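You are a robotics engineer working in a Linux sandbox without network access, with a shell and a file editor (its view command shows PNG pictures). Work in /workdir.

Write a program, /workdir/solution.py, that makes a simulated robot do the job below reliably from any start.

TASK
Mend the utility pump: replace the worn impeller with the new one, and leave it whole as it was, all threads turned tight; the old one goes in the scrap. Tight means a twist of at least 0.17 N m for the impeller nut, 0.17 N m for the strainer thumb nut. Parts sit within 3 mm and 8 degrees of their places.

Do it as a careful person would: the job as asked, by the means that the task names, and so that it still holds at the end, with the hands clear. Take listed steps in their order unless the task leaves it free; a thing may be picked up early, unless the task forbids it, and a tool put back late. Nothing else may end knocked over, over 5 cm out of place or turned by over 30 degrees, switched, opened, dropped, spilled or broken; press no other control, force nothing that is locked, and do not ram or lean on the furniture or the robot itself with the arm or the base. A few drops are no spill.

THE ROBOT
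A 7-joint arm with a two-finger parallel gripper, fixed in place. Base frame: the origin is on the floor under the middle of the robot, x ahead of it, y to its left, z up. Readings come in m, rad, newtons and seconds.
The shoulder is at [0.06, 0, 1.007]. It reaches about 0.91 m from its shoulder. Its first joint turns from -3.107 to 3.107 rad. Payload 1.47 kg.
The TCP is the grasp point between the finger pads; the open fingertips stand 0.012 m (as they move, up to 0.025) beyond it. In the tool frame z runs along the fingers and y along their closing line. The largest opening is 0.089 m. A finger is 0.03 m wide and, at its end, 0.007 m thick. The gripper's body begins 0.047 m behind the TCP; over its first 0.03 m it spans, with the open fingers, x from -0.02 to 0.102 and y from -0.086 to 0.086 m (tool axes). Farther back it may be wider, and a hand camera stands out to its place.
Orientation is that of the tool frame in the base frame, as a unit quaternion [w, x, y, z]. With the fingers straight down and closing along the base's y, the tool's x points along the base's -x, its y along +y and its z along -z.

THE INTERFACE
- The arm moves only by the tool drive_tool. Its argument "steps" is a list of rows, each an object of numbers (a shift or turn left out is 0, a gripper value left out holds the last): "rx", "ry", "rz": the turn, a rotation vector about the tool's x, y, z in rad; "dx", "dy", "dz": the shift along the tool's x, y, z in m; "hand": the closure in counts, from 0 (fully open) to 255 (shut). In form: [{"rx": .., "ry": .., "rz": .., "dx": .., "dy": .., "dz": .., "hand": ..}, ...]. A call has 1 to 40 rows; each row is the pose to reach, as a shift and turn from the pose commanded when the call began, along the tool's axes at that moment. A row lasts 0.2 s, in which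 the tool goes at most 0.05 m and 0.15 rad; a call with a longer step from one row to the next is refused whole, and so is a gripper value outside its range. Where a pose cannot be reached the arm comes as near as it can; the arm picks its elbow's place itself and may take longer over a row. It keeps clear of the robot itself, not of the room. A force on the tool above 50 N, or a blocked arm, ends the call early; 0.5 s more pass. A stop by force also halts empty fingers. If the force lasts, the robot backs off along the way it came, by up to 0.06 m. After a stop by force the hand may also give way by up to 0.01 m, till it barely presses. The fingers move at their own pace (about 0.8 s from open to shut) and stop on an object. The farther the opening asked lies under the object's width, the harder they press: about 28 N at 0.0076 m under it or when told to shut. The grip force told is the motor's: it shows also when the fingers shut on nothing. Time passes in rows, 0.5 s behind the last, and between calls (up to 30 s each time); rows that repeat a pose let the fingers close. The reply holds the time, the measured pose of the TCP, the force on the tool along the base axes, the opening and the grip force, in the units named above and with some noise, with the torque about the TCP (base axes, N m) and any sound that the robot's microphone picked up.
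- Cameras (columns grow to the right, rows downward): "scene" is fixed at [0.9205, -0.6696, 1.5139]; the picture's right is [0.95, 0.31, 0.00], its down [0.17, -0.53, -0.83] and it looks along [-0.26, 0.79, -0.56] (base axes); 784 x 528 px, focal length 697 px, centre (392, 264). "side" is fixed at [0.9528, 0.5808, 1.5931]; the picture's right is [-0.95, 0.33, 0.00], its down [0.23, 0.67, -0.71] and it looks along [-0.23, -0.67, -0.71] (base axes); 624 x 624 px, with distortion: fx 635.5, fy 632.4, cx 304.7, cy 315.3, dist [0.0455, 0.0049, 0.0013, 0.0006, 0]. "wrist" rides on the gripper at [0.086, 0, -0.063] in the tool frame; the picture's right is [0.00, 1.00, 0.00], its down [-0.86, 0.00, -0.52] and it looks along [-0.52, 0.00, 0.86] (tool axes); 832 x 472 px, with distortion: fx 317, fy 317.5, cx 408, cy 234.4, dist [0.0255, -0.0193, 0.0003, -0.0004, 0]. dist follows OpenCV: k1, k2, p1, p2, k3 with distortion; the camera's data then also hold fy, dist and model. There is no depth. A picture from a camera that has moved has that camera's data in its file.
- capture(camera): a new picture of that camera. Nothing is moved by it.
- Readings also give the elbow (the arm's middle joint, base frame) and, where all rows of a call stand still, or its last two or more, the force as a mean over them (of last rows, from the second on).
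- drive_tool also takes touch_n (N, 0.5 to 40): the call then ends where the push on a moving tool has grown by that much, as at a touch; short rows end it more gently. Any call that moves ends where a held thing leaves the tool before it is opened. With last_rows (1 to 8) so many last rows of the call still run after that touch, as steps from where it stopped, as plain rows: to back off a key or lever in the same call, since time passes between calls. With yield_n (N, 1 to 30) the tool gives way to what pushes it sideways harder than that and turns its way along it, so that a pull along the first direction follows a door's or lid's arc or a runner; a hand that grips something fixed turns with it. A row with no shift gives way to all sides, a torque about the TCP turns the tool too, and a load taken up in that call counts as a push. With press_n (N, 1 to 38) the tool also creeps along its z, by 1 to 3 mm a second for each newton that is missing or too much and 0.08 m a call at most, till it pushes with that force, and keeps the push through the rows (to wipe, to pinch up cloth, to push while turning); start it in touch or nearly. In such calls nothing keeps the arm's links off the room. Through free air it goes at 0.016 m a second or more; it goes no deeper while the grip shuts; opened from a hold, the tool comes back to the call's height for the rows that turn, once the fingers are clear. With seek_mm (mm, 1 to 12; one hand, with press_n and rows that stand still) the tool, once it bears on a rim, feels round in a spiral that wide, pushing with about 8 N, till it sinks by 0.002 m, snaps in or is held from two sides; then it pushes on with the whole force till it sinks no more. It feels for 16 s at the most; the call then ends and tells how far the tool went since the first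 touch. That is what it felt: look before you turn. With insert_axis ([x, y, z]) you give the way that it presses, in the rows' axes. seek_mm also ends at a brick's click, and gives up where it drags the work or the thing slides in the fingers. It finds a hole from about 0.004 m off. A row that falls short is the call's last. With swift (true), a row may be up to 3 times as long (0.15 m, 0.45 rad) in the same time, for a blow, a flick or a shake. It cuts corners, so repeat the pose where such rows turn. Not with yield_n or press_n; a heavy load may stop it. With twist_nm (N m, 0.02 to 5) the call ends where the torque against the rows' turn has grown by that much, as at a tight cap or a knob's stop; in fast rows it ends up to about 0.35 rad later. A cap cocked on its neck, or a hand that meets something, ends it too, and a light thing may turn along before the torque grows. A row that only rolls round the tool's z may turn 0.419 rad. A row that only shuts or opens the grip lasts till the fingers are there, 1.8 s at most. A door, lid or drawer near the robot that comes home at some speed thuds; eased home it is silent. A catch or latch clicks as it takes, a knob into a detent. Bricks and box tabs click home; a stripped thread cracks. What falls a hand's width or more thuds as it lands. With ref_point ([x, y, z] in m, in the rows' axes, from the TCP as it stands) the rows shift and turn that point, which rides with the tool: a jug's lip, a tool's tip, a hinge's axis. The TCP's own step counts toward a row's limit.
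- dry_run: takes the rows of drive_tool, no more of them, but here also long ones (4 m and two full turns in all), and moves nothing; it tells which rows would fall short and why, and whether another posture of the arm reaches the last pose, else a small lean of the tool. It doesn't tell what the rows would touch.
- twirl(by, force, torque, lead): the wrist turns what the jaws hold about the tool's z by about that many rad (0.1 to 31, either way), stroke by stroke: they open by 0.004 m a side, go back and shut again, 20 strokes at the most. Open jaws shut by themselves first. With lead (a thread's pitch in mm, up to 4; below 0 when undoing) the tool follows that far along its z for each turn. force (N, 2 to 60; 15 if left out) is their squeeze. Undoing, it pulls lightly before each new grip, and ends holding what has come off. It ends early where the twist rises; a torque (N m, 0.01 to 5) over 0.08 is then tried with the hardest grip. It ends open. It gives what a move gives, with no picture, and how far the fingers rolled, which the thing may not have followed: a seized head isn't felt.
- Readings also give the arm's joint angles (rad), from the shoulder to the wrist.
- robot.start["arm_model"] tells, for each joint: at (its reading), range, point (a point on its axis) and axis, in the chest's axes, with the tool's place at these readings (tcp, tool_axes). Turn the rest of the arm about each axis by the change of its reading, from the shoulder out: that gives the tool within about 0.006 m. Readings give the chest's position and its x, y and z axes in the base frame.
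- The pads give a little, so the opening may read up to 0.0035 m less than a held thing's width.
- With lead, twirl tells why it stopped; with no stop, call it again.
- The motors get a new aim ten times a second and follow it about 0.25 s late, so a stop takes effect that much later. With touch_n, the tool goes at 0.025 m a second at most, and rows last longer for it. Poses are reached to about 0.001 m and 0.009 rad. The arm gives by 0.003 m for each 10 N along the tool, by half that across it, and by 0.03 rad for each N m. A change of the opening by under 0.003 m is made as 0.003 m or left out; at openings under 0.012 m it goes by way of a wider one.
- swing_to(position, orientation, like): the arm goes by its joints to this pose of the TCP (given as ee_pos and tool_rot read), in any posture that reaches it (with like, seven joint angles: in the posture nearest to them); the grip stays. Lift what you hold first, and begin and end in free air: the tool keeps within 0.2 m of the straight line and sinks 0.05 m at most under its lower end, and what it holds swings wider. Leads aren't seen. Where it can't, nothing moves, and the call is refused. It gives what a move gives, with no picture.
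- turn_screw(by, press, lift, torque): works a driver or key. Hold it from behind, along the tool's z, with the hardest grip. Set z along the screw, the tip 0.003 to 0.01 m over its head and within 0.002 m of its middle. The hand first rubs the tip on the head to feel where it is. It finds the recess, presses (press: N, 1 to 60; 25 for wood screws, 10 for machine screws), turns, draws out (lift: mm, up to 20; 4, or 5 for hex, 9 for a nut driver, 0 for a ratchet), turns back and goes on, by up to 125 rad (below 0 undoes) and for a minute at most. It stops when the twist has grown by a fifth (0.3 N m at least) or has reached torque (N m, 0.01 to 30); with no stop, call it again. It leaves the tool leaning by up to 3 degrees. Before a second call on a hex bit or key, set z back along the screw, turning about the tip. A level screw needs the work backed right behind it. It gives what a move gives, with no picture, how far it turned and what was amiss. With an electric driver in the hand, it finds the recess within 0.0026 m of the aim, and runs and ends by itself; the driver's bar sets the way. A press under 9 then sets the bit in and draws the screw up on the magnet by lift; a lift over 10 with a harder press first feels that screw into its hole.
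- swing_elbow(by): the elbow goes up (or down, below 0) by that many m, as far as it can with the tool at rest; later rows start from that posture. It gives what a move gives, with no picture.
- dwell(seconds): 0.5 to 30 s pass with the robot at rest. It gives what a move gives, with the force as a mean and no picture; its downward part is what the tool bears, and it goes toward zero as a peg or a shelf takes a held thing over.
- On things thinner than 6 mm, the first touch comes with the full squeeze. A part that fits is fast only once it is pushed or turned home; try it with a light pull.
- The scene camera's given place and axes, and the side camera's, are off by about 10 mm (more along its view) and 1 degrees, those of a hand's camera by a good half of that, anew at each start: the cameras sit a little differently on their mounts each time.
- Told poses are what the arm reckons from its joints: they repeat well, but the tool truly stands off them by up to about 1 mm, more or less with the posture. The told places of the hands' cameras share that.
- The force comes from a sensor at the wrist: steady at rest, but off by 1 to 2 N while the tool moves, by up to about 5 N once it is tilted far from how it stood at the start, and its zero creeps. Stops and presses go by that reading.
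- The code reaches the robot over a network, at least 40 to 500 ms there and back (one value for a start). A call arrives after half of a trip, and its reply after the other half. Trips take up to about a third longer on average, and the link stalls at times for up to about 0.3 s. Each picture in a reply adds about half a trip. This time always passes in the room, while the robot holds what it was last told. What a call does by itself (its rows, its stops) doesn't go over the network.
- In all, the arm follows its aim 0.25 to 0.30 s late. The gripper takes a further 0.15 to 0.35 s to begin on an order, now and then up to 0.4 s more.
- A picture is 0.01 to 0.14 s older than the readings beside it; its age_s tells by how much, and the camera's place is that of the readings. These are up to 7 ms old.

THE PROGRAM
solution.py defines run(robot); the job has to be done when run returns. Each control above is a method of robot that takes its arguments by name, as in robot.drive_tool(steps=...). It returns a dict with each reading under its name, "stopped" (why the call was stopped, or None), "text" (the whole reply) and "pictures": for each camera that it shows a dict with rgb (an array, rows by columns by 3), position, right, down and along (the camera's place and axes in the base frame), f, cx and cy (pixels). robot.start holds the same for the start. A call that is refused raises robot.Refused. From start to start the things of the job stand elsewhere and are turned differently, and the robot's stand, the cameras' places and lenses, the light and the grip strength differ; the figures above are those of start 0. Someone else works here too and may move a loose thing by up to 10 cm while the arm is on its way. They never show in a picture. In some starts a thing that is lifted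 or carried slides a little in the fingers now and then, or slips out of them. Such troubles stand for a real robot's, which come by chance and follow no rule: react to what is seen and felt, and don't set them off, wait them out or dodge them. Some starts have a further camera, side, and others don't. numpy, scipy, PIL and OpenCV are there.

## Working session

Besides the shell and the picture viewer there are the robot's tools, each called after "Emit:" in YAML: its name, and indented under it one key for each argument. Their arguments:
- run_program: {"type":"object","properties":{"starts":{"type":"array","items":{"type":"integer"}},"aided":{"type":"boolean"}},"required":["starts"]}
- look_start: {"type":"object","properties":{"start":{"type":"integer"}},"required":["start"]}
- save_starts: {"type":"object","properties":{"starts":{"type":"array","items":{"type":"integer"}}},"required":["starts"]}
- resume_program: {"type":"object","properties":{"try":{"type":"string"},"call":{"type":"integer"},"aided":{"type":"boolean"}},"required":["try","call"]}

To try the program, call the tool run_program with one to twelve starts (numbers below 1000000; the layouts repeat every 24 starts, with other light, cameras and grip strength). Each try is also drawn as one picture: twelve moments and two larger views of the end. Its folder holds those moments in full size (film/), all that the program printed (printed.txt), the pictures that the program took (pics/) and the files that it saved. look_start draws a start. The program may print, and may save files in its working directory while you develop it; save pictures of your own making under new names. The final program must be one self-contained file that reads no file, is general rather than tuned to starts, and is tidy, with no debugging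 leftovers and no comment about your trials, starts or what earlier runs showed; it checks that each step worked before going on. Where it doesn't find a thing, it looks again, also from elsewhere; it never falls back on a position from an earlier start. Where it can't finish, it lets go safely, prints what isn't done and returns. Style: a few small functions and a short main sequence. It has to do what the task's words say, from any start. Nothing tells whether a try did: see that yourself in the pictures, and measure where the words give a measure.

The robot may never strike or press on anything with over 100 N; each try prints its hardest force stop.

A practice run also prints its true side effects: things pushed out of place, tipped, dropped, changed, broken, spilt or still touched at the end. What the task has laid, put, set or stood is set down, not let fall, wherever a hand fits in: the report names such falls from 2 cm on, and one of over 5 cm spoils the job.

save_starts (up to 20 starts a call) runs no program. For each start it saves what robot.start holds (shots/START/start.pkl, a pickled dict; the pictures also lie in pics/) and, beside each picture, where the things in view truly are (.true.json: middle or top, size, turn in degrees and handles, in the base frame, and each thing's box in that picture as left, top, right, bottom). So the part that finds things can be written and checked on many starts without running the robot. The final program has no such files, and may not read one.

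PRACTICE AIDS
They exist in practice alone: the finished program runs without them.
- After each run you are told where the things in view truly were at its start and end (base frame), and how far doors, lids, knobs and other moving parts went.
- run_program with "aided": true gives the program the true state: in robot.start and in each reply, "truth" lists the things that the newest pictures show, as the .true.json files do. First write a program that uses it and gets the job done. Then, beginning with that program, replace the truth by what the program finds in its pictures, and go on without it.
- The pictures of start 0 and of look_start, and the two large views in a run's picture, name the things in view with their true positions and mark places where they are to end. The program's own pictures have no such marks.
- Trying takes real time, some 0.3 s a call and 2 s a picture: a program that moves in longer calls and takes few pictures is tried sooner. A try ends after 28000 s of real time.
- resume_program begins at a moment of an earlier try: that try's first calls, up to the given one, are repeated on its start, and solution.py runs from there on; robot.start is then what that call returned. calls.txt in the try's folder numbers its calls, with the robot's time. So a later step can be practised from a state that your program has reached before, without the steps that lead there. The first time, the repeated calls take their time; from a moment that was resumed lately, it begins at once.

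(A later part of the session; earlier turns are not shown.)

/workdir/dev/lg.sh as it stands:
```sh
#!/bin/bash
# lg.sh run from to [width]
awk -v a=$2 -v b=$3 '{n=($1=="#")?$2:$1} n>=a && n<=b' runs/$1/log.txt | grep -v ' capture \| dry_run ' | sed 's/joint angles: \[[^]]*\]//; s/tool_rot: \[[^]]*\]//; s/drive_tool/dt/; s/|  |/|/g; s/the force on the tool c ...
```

```bash
cd /workdir; dev/lg.sh 037_start70 150 218 330 | grep -v 'move<rise<travel' | cut -c1-330
```

```text
150 dt [worn impeller] move<rise<set_down<scrap  :: t: 888.4 | [0.729, 0.1779, 0.8555] | force: [-0.1, 0.8, -0.1] |  width: 0.0384 | force: 0.2 | 
# 151 confirm ok at [729.5, 177.2, 744.0] y90 t0@90 :: 0.61 [729.6, 177.4, 744.0] y91 t0@-90 / 0.00 None 
152 dt [worn impeller] move<rise<search<locate_tray  :: t: 891.9 | [0.7286, 0.1777, 0.9994] | force: [0.0, 0.9, 0.4] |  width: 0.0384 | force: 0.1 | 
153 dt [worn impeller] move<search<locate_tray<scrap  :: t: 896.9 | [0.7298, 0.1778, 1.0014] | force: [-0.3, 0.8, 0.7] |  width: 0.0384 | force: 0.1 | 
154 dt [worn impeller] move<search<locate_tray<scrap  :: t: 898.7 | [0.7292, 0.1779, 0.999] | force: [-0.2, 0.8, 0.2] |  width: 0.0384 | force: 0.1 | 
156 dt [new impeller] move<travel<look_at<locate  :: t: 902.4 | [0.4862, 0.2107, 0.9713] | force: [-0.2, 0.7, 0.1] |  width: 0.0384 | force: 0.0 | 
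# 157 confirm NONE at [486.1, 211.2, 740.0] y-59 t0@-90 :: 0.16 [493.2, 211.4, 740.0] y-72 t0@-90 / 0.00 None 
158 dt [new impeller] set_fingers<hunt<locate  :: t: 905.7 | [0.4864, 0.2107, 0.9716] | force: [0.2, 0.6, 0.4] |  width: 0.0872 | force: 0.1 | 
159 dt [new impeller] move<travel<look_at<suspects  :: t: 910.5 | [0.4862, 0.2114, 0.97] | force: [-0.2, 0.8, 0.1] |  width: 0.0872 | force: 0.0 | 
161 dt [new impeller] move<travel<look_at<inspect  :: t: 917.0 | [0.4338, 0.2215, 0.9125] | force: [0.1, 0.7, 0.2] |  width: 0.0872 | force: 0.0 | 
162 dt [new impeller] move<travel<look_at<inspect  :: t: 920.9 | [0.3971, 0.2297, 0.8723] | force: [0.0, 1.0, 0.6] |  width: 0.0872 | force: 0.2 | 
164 dt [new impeller] move<travel<look_at<inspect  :: t: 926.8 | [0.3973, 0.2309, 0.8617] | force: [0.0, 1.1, 0.4] |  width: 0.0872 | force: 0.1 | 
165 dt [new impeller] move<travel<look_at<inspect  :: t: 931.5 | [0.3968, 0.2293, 0.8522] | force: [-0.3, 0.6, 0.5] |  width: 0.0872 | force: 0.0 | 
167 dt [new impeller] move<travel<look_at<inspect  :: t: 935.5 | [0.3983, 0.2299, 0.8392] | force: [-0.4, 0.8, 0.5] |  width: 0.0872 | force: 0.0 | 
# 168 inspect new impeller 0.59 at [397.3, 229.7, 740.0] -> [397.3, 230.0, 740.0] y-59 t0@-90 :: 0.55 [397.3, 230.5, 740.0] y-59 t0@-90 / 0.64 [397.3, 230.0, 741.3] y-59 t0@-90 
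# 169 choose new impeller cost 0.03 crowd 0.00 [397.3, 230.0, 781.5] y91 t0@-90 regrip None
170 dt [new impeller] set_fingers<reach_for  :: t: 942.3 | [0.3983, 0.2299, 0.8392] | force: [-0.1, 0.9, 0.3] |  width: 0.0384 | force: 0.1 | 
172 dt [new impeller] move<travel<reach_for  :: t: 948.6 | [0.3976, 0.2299, 0.8524] | force: [-0.2, 0.8, 0.6] |  width: 0.0381 | force: 0.1 | 
173 dt [new impeller] feel<reach_for  :: t: 949.9 | [0.3974, 0.2301, 0.8512] | force: [-0.2, 0.7, 0.3] |  width: 0.0384 | force: 0.1 | 
# 174 confirm ok at [397.3, 230.0, 740.0] y-59 t0@-90 :: 0.65 [397.3, 230.2, 740.0] y-59 t0@-90 / 0.00 None 
175 dt [new impeller] feel<reach_for  :: t: 953.6 | [0.3966, 0.2306, 0.8066] | force: [0.0, 0.8, 0.7] |  width: 0.0381 | force: 0.1 | 
# 176 confirm ok at [397.3, 230.2, 740.0] y-59 t0@-90 :: 0.59 [397.1, 230.1, 740.0] y-60 t0@-90 / 0.00 None 
177 dt [new impeller] feel<reach_for  :: t: 956.7 | [0.3978, 0.23, 0.7814] | force: [-0.2, 1.0, 0.5] |  width: 0.0381 | force: 0.1 | 
178 dt [new impeller] set_fingers<take  :: t: 958.5 | [0.3978, 0.2302, 0.7817] | force: [-0.2, 0.9, 0.6] |  width: 0.0216 | force: 28.1 | 
180 dt [new impeller] move<travel<insert<fit  :: t: 964.1 | [0.5228, 0.3535, 0.9786] | force: [-0.1, 0.2, 0.7] |  width: 0.0216 | force: 27.8 | 
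# 181 held [-0.2, -0.1, 0.0, -18.2, 6.4, -5.0] agr 0.55 
182 dt [new impeller] move<insert<fit  :: t: 966.5 | [0.5233, 0.3541, 0.9778] | force: [0.0, 0.6, 0.1] |  width: 0.0216 | force: 27.7 | 
183 dt [new impeller] feel<insert<fit  :: t: 971.3 | [0.5232, 0.3541, 0.8956] | force: [-0.4, 1.2, 1.3] |  width: 0.0216 | force: 28.1 | stopped in row 3: touch
184 dt [new impeller] set_fingers<fit  :: t: 973.2 | [0.5232, 0.3541, 0.8956] | force: [-0.3, 1.0, 0.6] |  width: 0.0388 | force: 0.0 | 
185 dt [new impeller] move<rise<search<is_seen  :: t: 975.4 | [0.5224, 0.3545, 0.9847] | force: [0.2, 0.6, 0.1] |  width: 0.0388 | force: 0.0 | 
186 dt [new impeller] move<search<is_seen<fit  :: t: 976.6 | [0.524, 0.3525, 0.9849] | force: [-0.1, 0.8, 0.4] |  width: 0.0388 | force: 0.1 | 
# 187 confirm ok at [523.2, 353.7, 854.0] y-45 t0@-90 :: 0.72 [522.8, 353.3, 854.0] y-44 t0@-90 / 0.00 None 
188 dt [impeller nut] move<travel<look_at<locate  :: t: 979.3 | [0.4824, 0.3142, 0.978] | force: [-0.2, 0.6, 0.4] |  width: 0.0388 | force: 0.0 | 
# 189 confirm ok at [483.3, 313.6, 870.0] y-30 t0@-90 :: 0.81 [483.5, 314.0, 870.0] y-30 t0@-90 / 0.48 [482.9, 312.7, 884.0] y-30 t180@-90 
# 190 choose impeller nut cost 0.00 crowd 0.00 [483.5, 314.0, 896.0] y60 t0@-90 regrip None
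191 dt [impeller nut] move<travel<reach_for  :: t: 982.1 | [0.4837, 0.3134, 0.9664] | force: [-0.2, 0.8, 0.9] |  width: 0.0388 | force: 0.1 | 
192 dt [impeller nut] feel<reach_for  :: t: 983.3 | [0.4836, 0.3143, 0.9655] | force: [-0.3, 1.0, 0.6] |  width: 0.0388 | force: 0.2 | 
# 193 confirm ok at [483.5, 314.0, 870.0] y-30 t0@-90 :: 0.78 [484.1, 313.7, 870.0] y-30 t0@-90 / 0.44 [483.2, 312.0, 884.0] y-30 t180@-90 
194 dt [impeller nut] feel<reach_for  :: t: 987.1 | [0.4842, 0.3137, 0.9209] | force: [-0.3, 0.9, 0.4] |  width: 0.0388 | force: 0.0 | 
# 195 confirm ok at [484.1, 313.7, 870.0] y-30 t0@-90 :: 0.66 [483.7, 313.9, 870.0] y-30 t0@-90 / 0.54 [476.9, 302.0, 880.7] y-30 t81@60 
196 dt [impeller nut] feel<reach_for  :: t: 990.2 | [0.4837, 0.3139, 0.8964] | force: [-0.1, 0.8, 0.4] |  width: 0.0388 | force: 0.0 | 
197 dt [impeller nut] set_fingers<take  :: t: 992.2 | [0.4837, 0.3138, 0.8968] | force: [-0.3, 0.5, 0.6] |  width: 0.0204 | force: 27.3 | 
199 dt [impeller nut] move<travel<insert<fit  :: t: 996.0 | [0.5241, 0.3537, 0.9768] | force: [-0.5, 0.7, 0.1] |  width: 0.0204 | force: 27.7 | 
# 200 held [-0.4, -0.2, 0.0, 0.0, -1.3, 2.0] agr 0.59 
201 dt [impeller nut] move<insert<fit  :: t: 998.1 | [0.523, 0.3548, 0.9779] | force: [-0.2, 0.8, 0.3] |  width: 0.0204 | force: 27.4 | 
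202 dt [impeller nut] feel<insert<fit  :: t: 1002.1 | [0.5228, 0.3537, 0.9129] | force: [-1.0, 0.9, -3.1] |  width: 0.0204 | force: 27.7 | stopped in row 2: touch
203 dt [impeller nut] set_fingers<fit  :: t: 1004.0 | [0.5239, 0.3532, 0.9153] | force: [-0.3, 0.9, 0.6] |  width: 0.0372 | force: 0.2 | 
204 dt [impeller nut] move<tighten<fit  :: t: 1005.3 | [0.5233, 0.3541, 0.9132] | force: [-0.1, 0.8, 0.6] |  width: 0.0376 | force: 0.0 | 
205 twirl [impeller nut] twirl<tighten<fit {'by': 31, 'lead': 1.0, 'force': 30, 'torque': 0.25} :: t: 1049.2 | [0.5229, 0.3538, 0.911] | force: [-0.1, 1.0, 0.4] |  width: 0.0112 | force: 0.0 | fingers rolled: 3.037 | strokes: 5 | stopped: it turns too hard, or the strokes slip, at about 0.20 N m
# 205 tighten FALSE impeller nut
207 dt [impeller nut] move<travel<look_at<locate  :: t: 1052.8 | [0.5234, 0.3536, 0.9801] | force: [0.2, 0.6, 0.4] |  width: 0.0112 | force: 0.1 | 
# 208 confirm NONE at [523.2, 353.7, 880.0] y-45 t0@-90 :: 0.46 [528.5, 357.9, 880.0] y-45 t0@-90 / 0.49 [527.0, 357.1, 894.0] y-45 t180@-90 
209 dt [impeller nut] move<travel<look_at<look_among_vanes  :: t: 1058.5 | [0.5231, 0.3542, 0.9788] | force: [-0.2, 0.8, 0.7] |  width: 0.0112 | force: 0.1 | 
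211 dt [impeller nut] move<travel<look_at<look_among_vanes  :: t: 1062.6 | [0.5233, 0.3536, 0.9778] | force: [0.0, 0.9, 0.6] |  width: 0.0112 | force: 0.0 | 
213 dt [impeller nut] move<travel<look_at<look_among_vanes  :: t: 1066.6 | [0.5229, 0.3538, 0.9778] | force: [-0.2, 1.1, 0.4] |  width: 0.0112 | force: 0.0 | 
215 dt [impeller nut] move<travel<look_at<look_among_vanes  :: t: 1070.6 | [0.5236, 0.3528, 0.9701] | force: [0.1, 0.6, 0.6] |  width: 0.0112 | force: 0.0 | 
# 216 vanes [547.1, 355.2, 867.7] y0 t90@4 
217 dt [impeller nut] move<rise<search<locate_tray  :: t: 1072.8 | [0.5228, 0.3538, 1.0002] | force: [-0.2, 1.0, 0.0] |  width: 0.0112 | force: 0.1 | 
218 dt [impeller nut] move<search<locate_tray<free_nut  :: t: 1078.0 | [0.7298, 0.1767, 0.9997] | force: [-0.6, 0.6, 0.8] |  width: 0.0112 | force: 0.1 | 
```

```bash
cd /workdir; dev/lg.sh 037_start62 266 312 230 | grep '^#\|left the\|insert'
```

```text
# 267 confirm ok at [249.2, 469.7, 739.1] y-45 t0@-90 :: 0.75 [249.3, 469.9, 739.1] y-45 t0@-90 / 0.00 None 
# 268 choose strainer foot cost 0.00 crowd 0.00 [249.3, 469.9, 797.1] y45 t0@-90 regrip None
# 272 confirm ok at [249.3, 469.9, 739.1] y-45 t0@-90 :: 0.78 [249.5, 470.0, 739.1] y-45 t0@-90 / 0.00 None 
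# 274 confirm ok at [249.5, 470.0, 739.1] y-45 t0@-90 :: 0.75 [249.4, 469.9, 739.1] y-45 t0@-90 / 0.00 None 
277 dt [strainer foot] move<rise<travel<insert  :: t: 1198.5 | [0.2487, 0.4702, 0.9634] | force: [0.3, -0.7, 0.3] |  width: 0.0 | force: 21.5 | stopped in row 9: the held thing left the tool
# 281 confirm NONE at [248.7, 470.2, 739.1] y-44 t0@-90 :: 0.78 [245.0, 463.4, 739.1] y-41 t0@-90 / 0.00 None 
# 290 inspect strainer foot 0.70 at [245.7, 463.9, 739.1] -> [245.6, 463.6, 739.1] y-41 t0@-90 :: 0.68 [245.7, 463.5, 739.1] y-41 t0@-90 / 0.75 [245.6, 463.6, 739.7] y-41 t0@-90 
# 292 choose strainer foot cost 0.09 crowd 0.00 [245.6, 463.6, 797.1] y229 t0@-90 regrip None
# 297 confirm ok at [245.6, 463.6, 739.1] y-41 t0@-90 :: 0.64 [245.6, 464.0, 739.1] y-41 t0@-90 / 0.00 None 
# 299 confirm ok at [245.6, 464.0, 739.1] y-41 t0@-90 :: 0.53 [245.5, 464.0, 739.1] y-41 t0@-90 / 0.00 None 
302 dt [strainer foot] move<rise<travel<insert  :: t: 1243.0 | [0.2455, 0.4634, 0.9888] | force: [0.1, -1.0, -1.9] |  width: 0.014 | force: 27.6 | 
303 dt [strainer foot] move<travel<insert<fit  :: t: 1247.8 | [0.4396, 0.4046, 0.9906] | force: [0.3, -0.6, -1.7] |  width: 0.014 | force: 28.1 | 
304 dt [strainer foot] move<travel<insert<fit  :: t: 1249.6 | [0.4876, 0.3891, 0.9891] | force: [0.0, -0.9, -1.8] |  width: 0.014 | force: 27.7 | 
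# 305 held [0.3, 0.5, 0.0, 2.8, -1.3, 3.9] agr 0.69 
306 dt [strainer foot] move<insert<fit  :: t: 1251.4 | [0.4871, 0.3887, 0.9886] | force: [0.1, -0.6, -2.3] |  width: 0.014 | force: 28.2 | 
307 dt [strainer foot] feel<insert<fit  :: t: 1255.0 | [0.4882, 0.3882, 0.931] | force: [-0.1, -0.8, -0.6] |  width: 0.014 | force: 27.7 | stopped in row 2: touch
# 311 confirm ok at [487.5, 389.1, 873.1] y-45 t0@-90 :: 0.58 [488.4, 388.6, 873.1] y-44 t0@-90 / 0.00 None 
```

```bash
cd /workdir; ls; ls dev; sed -n 1,420p dev/main.py
```

```text
__pycache__
dev
pics
runs
shots
solution.py
start0
anom.py
cal2.py
collect.py
dbg.py
e1.py
e2.py
e3.py
e4.py
e5.py
e6.py
e7.py
exp1.py
exp2.py
exp3.py
exp_base.py
geo.py
hook.py
ins.py
lg.sh
lib0.py
main.py
main_v1.py
main_v2.py
main_v3.py
main_v4.py
main_v5.py
mk.sh
mounts.pkl
mounts2.pkl
rp.py
slides.py
slips.py
t_abs.py
t_cal.py
t_col.py
t_conf.py
t_corner.py
t_dim.py
t_dim2.py
t_find.py
t_guess.py
t_hand.py
t_held.py
t_hol.py
t_hol2.py
t_hol3.py
t_hunt.py
t_insp.py
t_inv.py
t_inv2.py
t_plan.py
t_pump.py
t_seen.py
t_side.py
tl.py
v_core.py
"""Mends the utility pump: strips it, scraps the worn impeller, fits the new one and builds it up again.

Parts are found by fitting their edges to pictures from the wrist camera, which is first calibrated on the pump.
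A pose is x, y, z, yaw and a lean about the base's x and y. A part's origin is the middle of its underside.
The hand's pose has its origin at the TCP, its x toward the camera and its z back along the fingers.
The pump's own frame has x to the right along its two studs, y away from the robot and z up from the bench.
"""
from collections import namedtuple
from contextlib import suppress
from dataclasses import dataclass, field
from itertools import product

import cv2
import numpy as np
from scipy.optimize import least_squares
from scipy.spatial.transform import Rotation

UP = np.array([0.0, 0.0, 1.0])
QUARTER = np.pi / 2
SHOULDER = np.array([0.06, 0.0, 1.007])
WIDE_OPEN = 0.089
FINGER_HALF_WIDTH, FINGER_LENGTH = 0.015, 0.025
WRIST_RANGE = 2.9
HAND_TILTS = np.radians(np.linspace(-35, 60, 11))   # about the closing line, camera upward; more meets the bench
TOUCH_GIVE = 0.0005         # how far a touch presses on before it stops
USUAL_BENCH_HEIGHT = 0.74   # only aims the first looks; the true height is felt
BENCH_CORNER = np.array([-0.31, -0.27])     # its front left corner in the pump's frame
PUMP_HEIGHT, FLANGE_HEIGHT, CHART_HEIGHT = 0.181, 0.13, 0.27
LOOK_HEIGHT = 0.23
STUD_OFFSET = 0.056
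THREAD_LENGTH, THREAD_PITCH = 0.006, 0.001
TIGHT = 0.25                # N m, with a margin over the 0.17 asked for
TRAY_SIZE = np.array([0.122, 0.132])
TRAY_HEIGHT, TRAY_FLOOR = 0.022, 0.004
MAP_REACH, MAP_CELL = 0.5, 0.0025
EDGE_FLOOR = 0.015          # colour gradients weaker than this are grain
FAIR_FIT, GOOD_FIT = 0.35, 0.5  # agreement needed where a part is expected, and elsewhere
ATTEMPTS = 16
VIEWPOINTS = ((0, 0, 0), (0, 0.08, 1.3), (0, 0.08, -1.3), (-0.13, 0.08, 0), (0.13, 0.08, 0), (0, 0.04, 2.6))


class Unfinished(Exception):
    """The job cannot go on."""


class Slipped(Exception):
    """The part is no longer between the fingers."""


# ---------------------------------------------------------------- geometry

def wrap(angle, period=2 * np.pi):
    return (angle + period / 2) % period - period / 2


def heading(angle):
    return np.stack([np.cos(angle), np.sin(angle), 0 * angle], -1)


def around(count):
    return np.linspace(0, 2 * np.pi, count, endpoint=False)


def at_height(point, z):
    return np.array([point[0], point[1], z])


def apart(a, b):
    """The level distance between points."""
    return np.linalg.norm(a[..., :2] - b[..., :2], axis=-1)


def azimuth(point, centre=SHOULDER):
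    return np.arctan2(point[1] - centre[1], point[0] - centre[0])


def make_pose(position, yaw=0.0, lean=(0, 0)):
    return np.array([*position[:3], yaw, *lean[:2]], float)


def turn_of(pose):
    return cv2.Rodrigues(np.array([pose[4], pose[5], 0.0]))[0] @ cv2.Rodrigues(pose[3] * UP)[0]


def tilt_of(pose):
    return np.hypot(pose[4], pose[5])


def on_pose(pose, points):
    return np.asarray(points) @ turn_of(pose).T + pose[:3]


def in_pose(pose, points):
    return (points - pose[:3]) @ turn_of(pose)


def pose_from(position, turn):
    lean = np.arccos(np.clip(turn[2, 2], -1, 1)) * heading(azimuth(turn[:, 2], UP) + QUARTER)
    return make_pose(position, azimuth(Rotation.from_rotvec(-lean).apply(turn[:, 0]), UP), lean)


def relative(frame, pose):
    return pose_from(in_pose(frame, pose[:3]), turn_of(frame).T @ turn_of(pose))


def absolute(frame, pose):
    return pose_from(on_pose(frame, pose[:3]), turn_of(frame) @ turn_of(pose))


def distance(a, b):
    """How unlike two poses are; a centimetre counts as much as 0.3 rad."""
    return np.linalg.norm((a - b) * [30, 30, 30, 1, 1, 1])


def floor_plan(centre, reach, cell):
    """A level square grid of points around the centre."""
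    steps = cell * np.arange(-round(reach / cell), round(reach / cell) + 1)
    x, y = np.meshgrid(steps, steps)
    return np.stack([x, y, 0 * x], -1) + centre[:3]


def peaks(points, scores, count, spacing):
    """The best (score, point) pairs that lie at least the spacing apart."""
    points, scores = points.reshape(-1, 3), scores.ravel()
    for _ in range(count):
        if len(scores) and np.isfinite(scores.max()):
            score, best = scores.max(), points[scores.argmax()]
            yield score, best
            far = np.linalg.norm(points - best, axis=1) > spacing
            points, scores = points[far], scores[far]


def best_first(pairs):
    return sorted(pairs, key=lambda pair: -pair[0])


def fingertip(width):
    """How far the fingertips stand beyond the TCP at this opening."""
    return np.interp(width, [0.022, 0.035, 0.05, 0.07, 0.089], [FINGER_LENGTH, 0.0245, 0.0226, 0.0187, 0.012])


def hand_points(width):
    """Points all over the hand at this opening, from boxes that are mirrored across its middle."""
    pad = width / 2
    boxes = [((-0.015, pad, -0.024), (0.015, pad + 0.007, 0.005)),              # fingertip
             ((-0.015, pad, 0.005), (0.015, pad + 0.018, 0.03)),                # knuckle
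             ((-0.008, pad, 0.03), (0.008, 0.056 + 0.35 * width, 0.06)),        # link
             ((-0.026, 0, 0.047), (0.026, 0.052, 0.12)),                        # body
             ((-0.04, 0, 0.12), (0.04, 0.04, 0.26)),                            # wrist
             ((-0.06, 0, 0.075), (-0.03, 0.018, 0.115)),                        # box on its back
             ((0.075, 0, 0.05), (0.111, 0.016, 0.095))]                         # camera
    half = np.vstack([list(product(*np.linspace(low, high, 3).T)) for low, high in boxes])
    return np.vstack([half, half * [1, -1, 1]])


# ---------------------------------------------------------------- the parts
# An edge sample is a point, a tangent, the normal of the wall that must face the camera (if any), and the range
# of the line of sight's z from which it shows.

FROM_ABOVE, FROM_BELOW = (0, 1), (-1, 0)


def ring(radius, z, x=0.0, wall=0, seen=FROM_ABOVE):
    out = heading(around(int(np.clip(4000 * radius, 24, 90))))
    return np.hstack([radius * out + [x, 0, z], np.cross(UP, out), wall * out, np.tile(seen, (len(out), 1))])


def drum(radius, low, high):
    """The rims of a round body from either end, and the lines along it that make its outline from the side."""
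    lines = [[*radius * out + z * UP, *UP, *out, -0.75, 0.75]
             for out in heading(around(36)) for z in np.linspace(low, high, 9)[1:-1]]
    return [ring(radius, high), ring(radius, low, wall=1), np.array(lines),
            ring(radius, low, seen=FROM_BELOW), ring(radius, high, wall=1, seen=FROM_BELOW)]


def nut(radius):
    """A round nut with a hole, that stands on a narrow boss."""
    return [*drum(radius, 0.0036, 0.014), ring(0.0033, 0.014, seen=(0.2, 1)), ring(0.0033, 0, seen=(-1, -0.2)),
            ring(0.007, 0, seen=FROM_BELOW), ring(0.007, 0, wall=1, seen=(0, 0.35))]


def ridge(corners, half_width, z, count, yaw=0.0):
    """Edge samples on both sides of a raised strip that runs through the corners."""
    turn = turn_of(make_pose(UP, yaw))[:, :2]
    rows = []
    for start, end in zip(corners, corners[1:]):
        along = turn @ np.subtract(end, start) / np.hypot(*np.subtract(end, start))
        for point, side in product(np.linspace(start, end, count + 2)[1:-1] @ turn.T, (-half_width, half_width)):
            rows.append([*point + z * UP + side * np.cross(UP, along), *along, 0, 0, 0, *FROM_ABOVE])
    return np.array(rows)


def at_studs(radius, z):
    return np.vstack([ring(radius, z, x) for x in (-STUD_OFFSET, STUD_OFFSET)])


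def leans(tilts):
    """Each of these tilts, toward all sides."""
    return [tilt * side[:2] for tilt in tilts for side in heading(around(1 + round(13 * abs(np.sin(tilt)) ** 0.5)))]


@dataclass(eq=False)
class Kind:
    rings: list             # edges that look the same at every yaw
    marks: list = ()        # edges that tell the yaw
    period: float = 0.0     # the turn after which the marks repeat
    hold: float = 0.0       # the TCP's height over the underside when it is gripped
    width: float = 0.0      # what the opening reads then
    squeeze: float = 0.02   # how far under that width the fingers are sent
    rests: tuple = (0,)     # the tilts at which it lies on a flat top
    slants: tuple = ()      # and those at which it may lean on something
    threaded: bool = False

    def __post_init__(self):
        self.rings, self.edges = np.vstack(self.rings), np.vstack([*self.rings, *self.marks])
        radii, heights = np.hypot(*self.edges[:, :2].T), self.edges[:, 2]
        self.radius, self.height = radii.max(), heights.max()
        self.solids = [(0, 0, 0, 0, radii[heights >= z].max(), z) for z in np.unique(heights)]
        self.opening, self.shut = self.width + 0.018, max(self.width - self.squeeze, 0)

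    def centre(self, pose):
        return on_pose(pose, self.height / 2 * UP)

    def half_height(self, tilt):
        return self.radius * abs(np.sin(tilt)) + self.height / 2 * abs(np.cos(tilt))

    def foot(self, pose):
        """The point under its centre, as low as its lowest edge."""
        return self.centre(pose) - self.half_height(tilt_of(pose)) * UP

    def resting(self, foot, yaw, lean=(0, 0)):
        return make_pose(foot[:3] - self.foot(make_pose(0 * UP, yaw, lean)), yaw, lean)

    def settled(self, pose, z):
        """The nearest pose in which it lies on a flat top of this height."""
        rest = min(self.rests, key=lambda rest: abs(rest - tilt_of(pose)))
        return self.resting(at_height(self.foot(pose), z), pose[3], rest * heading(azimuth(pose[4:], UP)))


HANDLE = ridge([(0, -0.026), (0, 0.026)], 0.0069, 0.047, 12)
VANES = [ridge([(0.0065, 0.013), (0.0087, 0.0225), (0.0029, 0.034)], 0.0016, 0.014, 5, yaw) for yaw in around(6)]
BORE = [ring(0.0218, 0.022), ring(0.0218, 0.002, seen=FROM_BELOW), ring(0.0218, 0.002, wall=-1, seen=(0.5, 1))]
AS_A_NUT = dict(hold=0.026, rests=(0, QUARTER, np.pi), slants=(0.5, 0.9, 2.5), threaded=True)

THUMB_NUT = Kind(nut(0.0115), width=0.0221, **AS_A_NUT)
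IMPELLER_NUT = Kind(nut(0.0107), width=0.0203, **AS_A_NUT)
STRAINER = Kind([ring(0.07, 0.031)], [at_studs(0.0036, 0.031), HANDLE], np.pi,
                hold=0.058, width=0.0141, slants=(0.12, 0.25))
SLEEVE = Kind([*drum(0.0292, 0, 0.024), *BORE],
              hold=0.026, width=0.0568, squeeze=0.005, rests=(0, QUARTER), slants=(0.3, 0.6))
PLATE = Kind([ring(0.07, 0.004), ring(0.0207, 0.022), ring(0.0158, 0.022)], [at_studs(0.0036, 0.004)], np.pi,
             hold=0.03, width=0.0387, slants=(0.12, 0.25))
IMPELLER = Kind([ring(0.036, 0.0037), ring(0.0109, 0.026), ring(0.0034, 0.026)], VANES, np.pi / 3,
                hold=0.0415, width=0.021, slants=(0.25, 0.5, 0.8))
WHOLE_PUMP = Kind([ring(0.07, 0.165)], [at_studs(0.0119, 0.179), at_studs(0.0033, 0.179)], np.pi)

# What covers the impeller, from the outside in, with each part's seat in the pump's frame.
COVERS = [("left thumb nut", THUMB_NUT, (-STUD_OFFSET, 0, 0.165)),
          ("right thumb nut", THUMB_NUT, (STUD_OFFSET, 0, 0.165)),
          ("strainer foot", STRAINER, (0, 0, 0.134)),
          ("filter sleeve", SLEEVE, (0, 0, 0.134)),
          ("suction plate", PLATE, (0, 0, 0.13)),
          ("impeller nut", IMPELLER_NUT, (0, 0, 0.14))]
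IMPELLER_SEAT = (0, 0, 0.114)
FLANGE_SPOT = (0, -0.056, FLANGE_HEIGHT)
BESIDE_PUMP, BEFORE_PUMP = (0.2, -0.03, 0), (0.15, -0.12, 0)    # where the searches for loose things begin

# Solids are rounded boxes (x, y, half length, half width, radius, top); a later one replaces what it covers.
PUMP_SOLIDS = [(0.3, 0.2, 0.33, 0.1, 0, CHART_HEIGHT),                              # the chart behind it
               (0, 0, 0.085, 0.085, 0, 0.01),                                       # the cradle's board
               (0, 0, 0.078, 0.019, 0, 0.04), (0, 0, 0.019, 0.078, 0, 0.04),        # and its blocks
               (0.03, 0.08, 0, 0.02, 0.019, 0.14),                                  # the outlet
               (0, 0, 0, 0, 0.07, 0.13), (0, 0, 0, 0, 0.042, 0.114),                # the housing and its hollow
               (0, 0, 0, 0, 0.003, 0.148),                                          # the shaft
               (-STUD_OFFSET, 0, 0, 0, 0.003, 0.174), (STUD_OFFSET, 0, 0, 0, 0.003, 0.174)]
TRAY_SOLIDS = [(0, 0, *TRAY_SIZE / 2, 0, TRAY_HEIGHT), (0, 0, *TRAY_SIZE / 2 - 0.005, 0, TRAY_FLOOR)]


@dataclass(eq=False)
class Part:
    name: str
    kind: Kind
    seat: np.ndarray
    pose: np.ndarray            # where it was last seen, or left
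    spot: np.ndarray = None     # the place on the bench that is kept free for it

    @property
    def seated(self):
        off = self.pose - self.seat
        return apart(off, UP) < 0.003 and abs(off[2]) < 0.01 and tilt_of(off) < 0.1


# ---------------------------------------------------------------- pictures

def camera_axes(picture):
    return np.array([picture[axis] for axis in ("right", "down", "along")], float).T


def sample(image, pixels):
    pixels = np.asarray(pixels, np.float32)
    return cv2.remap(image, pixels[..., 0], pixels[..., 1], cv2.INTER_LINEAR)


def edge_tensor(tones):
    """Per pixel: the double-angle direction of the colour gradient, and its energy."""
    red, green, blue = cv2.split(tones)
    channels = cv2.merge([(red + 2 * green + blue) / 4, 1.5 * (red - green), 1.5 * (blue - green)])
    gx, gy = (cv2.Sobel(channels, -1, *order, scale=1 / 8) for order in ((1, 0), (0, 1)))
    xx, yy, xy = ((a * b).sum(2) for a, b in ((gx, gx), (gy, gy), (gx, gy)))
    return cv2.merge([xx - yy, 2 * xy, xx + yy])


class View:
    """A picture with its camera; mount corrects the camera's told place and axes."""

    def __init__(self, picture, mount=np.zeros(6), hand=None):
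        self.picture, self.hand = picture, hand
        self.tones = cv2.GaussianBlur(np.log(picture["rgb"].astype(np.float32) + 10), (0, 0), 1.0)
        self.edges = edge_tensor(self.tones)
        self.set_mount(mount)

    def set_mount(self, mount):
        told = camera_axes(self.picture)
        self.eye = self.picture["position"] + told @ mount[:3]
        self.axes = told @ Rotation.from_rotvec(mount[3:]).as_matrix()

    def project(self, points):
        x, y, depth = np.moveaxis((points - self.eye) @ self.axes, -1, 0)
        x, y = (np.clip(value / np.maximum(depth, 1e-3), -1.6, 1.6) for value in (x, y))
        k1, k2, p1, p2, k3 = self.picture.get("dist", np.zeros(5))
        r2 = x * x + y * y
        gain = 1 + r2 * (k1 + r2 * (k2 + r2 * k3))
        x, y = x * gain + 2 * p1 * x * y + p2 * (r2 + 2 * x * x), y * gain + 2 * p2 * x * y + p1 * (r2 + 2 * y * y)
        f = self.picture["f"]
        return np.stack([f * x + self.picture["cx"], self.picture.get("fy", f) * y + self.picture["cy"]], -1)

    def shows(self, points):
        """Which points lie in the picture and not behind a finger."""
        pixels = self.project(points)
        shown = ((pixels > 4) & (pixels < np.array(self.tones.shape[1::-1]) - 5)).all(-1)
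        if self.hand:
            pose, width = self.hand
            eye, ray = in_pose(pose, self.eye), (points - self.eye) @ turn_of(pose)
            for x in (0.016, 0.0, -0.016):
                share = np.clip((x - eye[0]) / np.minimum(ray[..., 0], -1e-6), 0, 1)
                px, py, pz = np.moveaxis(eye + share[..., None] * ray, -1, 0)
                behind, aside = fingertip(width) + 0.002 + pz, np.abs(py) - width / 2
                shown &= ~((abs(px) < 0.017) & (behind > 0) & (aside > -0.001) & (aside < 0.009 + 0.4 * behind))
        return shown

    def colour(self, name, points):
        """Which points of a grid show in this colour. Wood and greys differ only in warmth, paints also in tint."""
        red, green, blue = cv2.split(sample(self.tones, self.project(points)))
        warmth = 0.55 * (red - green) - 0.83 * (blue - green)
        tint = 0.83 * (red - green) + 0.55 * (blue - green)
        light = green - np.median(self.tones[..., 1])
        tests = {"red": tint > 0.25,
                 "teal": (tint < -0.08) & (abs(warmth) < 0.3),
                 "black": (light < 0) & (abs(warmth) < 0.35) & (abs(tint) < 0.12),
                 "steel": (light > -0.8) & (abs(warmth - 0.2) < 0.25) & (abs(tint - 0.02) < 0.07),
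                 "wood": (warmth > 0.15) & (warmth < 0.85) & (abs(tint) < 0.15)}
        return (tests[name] & self.shows(points)).astype(np.float32)


# ---------------------------------------------------------------- fitting edges

def facing(view, edges, pose):
    """The edge samples that are turned to the camera at this pose: their points, pixels and normals in the picture."""
    sight = in_pose(pose, view.eye) - edges[:, :3]
    sight /= np.linalg.norm(sight, axis=1, keepdims=True)
    walls = (edges[:, 6:9] * sight).sum(1)
    keep = np.where(edges[:, 5] == 1, abs(walls) < 0.085, walls >= 0.15 * edges[:, 6:9].any(1))
    edges = edges[keep & (edges[:, 9] < sight[:, 2]) & (sight[:, 2] <= edges[:, 10])]
    pixels = view.project(on_pose(pose, edges[:, :3]))
    tangents = view.project(on_pose(pose, edges[:, :3] + 1e-4 * edges[:, 3:6])) - pixels
    return edges[:, :3], pixels, tangents[:, ::-1] * [1, -1] / (np.linalg.norm(tangents, axis=1, keepdims=True) + 1e-9)


def alignment(view, pixels, normals):
    """The edge energy at these pixels, and how much of it lies along the normals (below 0: across them)."""
    cos2, sin2, energy = cv2.split(sample(view.edges, pixels))
    nx, ny = normals[..., 0], normals[..., 1]
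    return energy, cos2 * (nx * nx - ny * ny) + sin2 * 2 * nx * ny


def match(view, edges, pose, span):
    """For each sample that shows, the nearest clear edge within span pixels: points, pixels, normals and weights."""
    points, pixels, normals = facing(view, edges, pose)
    if not len(points):
        return points, pixels, normals, np.zeros(0)
    offsets = np.arange(-span - 0.5, span + 0.6, 0.5)
    energy, aligned = alignment(view, pixels[:, None] + offsets[:, None] * normals[:, None], normals[:, None])
    clarity = np.maximum(aligned / (energy + EDGE_FLOOR ** 2), 0)[:, 1:-1]
    size = np.sqrt(np.maximum(energy + aligned, 0))
    before, here, after = size[:, :-2], size[:, 1:-1], size[:, 2:]
    merit = ((here > before) & (here >= after)) * np.sqrt(here) * clarity * np.exp(-(offsets[1:-1] / span) ** 2)
    best = np.arange(len(points)), merit.argmax(1)
    shift = offsets[1:-1][best[1]] + 0.25 * (after - before)[best] / np.maximum((2 * here - before - after)[best], 1e-9)
    found = points, pixels + np.clip(shift, -span, span)[:, None] * normals, normals, (merit[best] > 0) * clarity[best]
    shown = view.shows(on_pose(pose, points))
    return [values[shown] for values in found]


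def misfit(view, pose, matches):
    points, pixels, normals, weights = matches
    return weights * ((view.project(on_pose(pose, points)) - pixels) * normals).sum(1)


def misfits(views, pose, matches):
    return np.concatenate([misfit(view, pose, found) for view, found in zip(views, matches)])


def agreement(views, edges, pose):
    """The share of the visible edges that the pictures bear out. It is low if those all run the same way."""
    borne = wanted = 0.0
    for view in views:
        _, _, normals, weights = found = match(view, edges, pose, 2)
        weights = weights * np.exp(-(misfit(view, pose, found) / np.maximum(weights, 1e-6) / 1.5) ** 2)
        spread, full = (abs(np.linalg.det(share * normals.T @ normals)) for share in (weights, 1))
        borne += len(weights) * np.sqrt(spread / max(full, 1))
```

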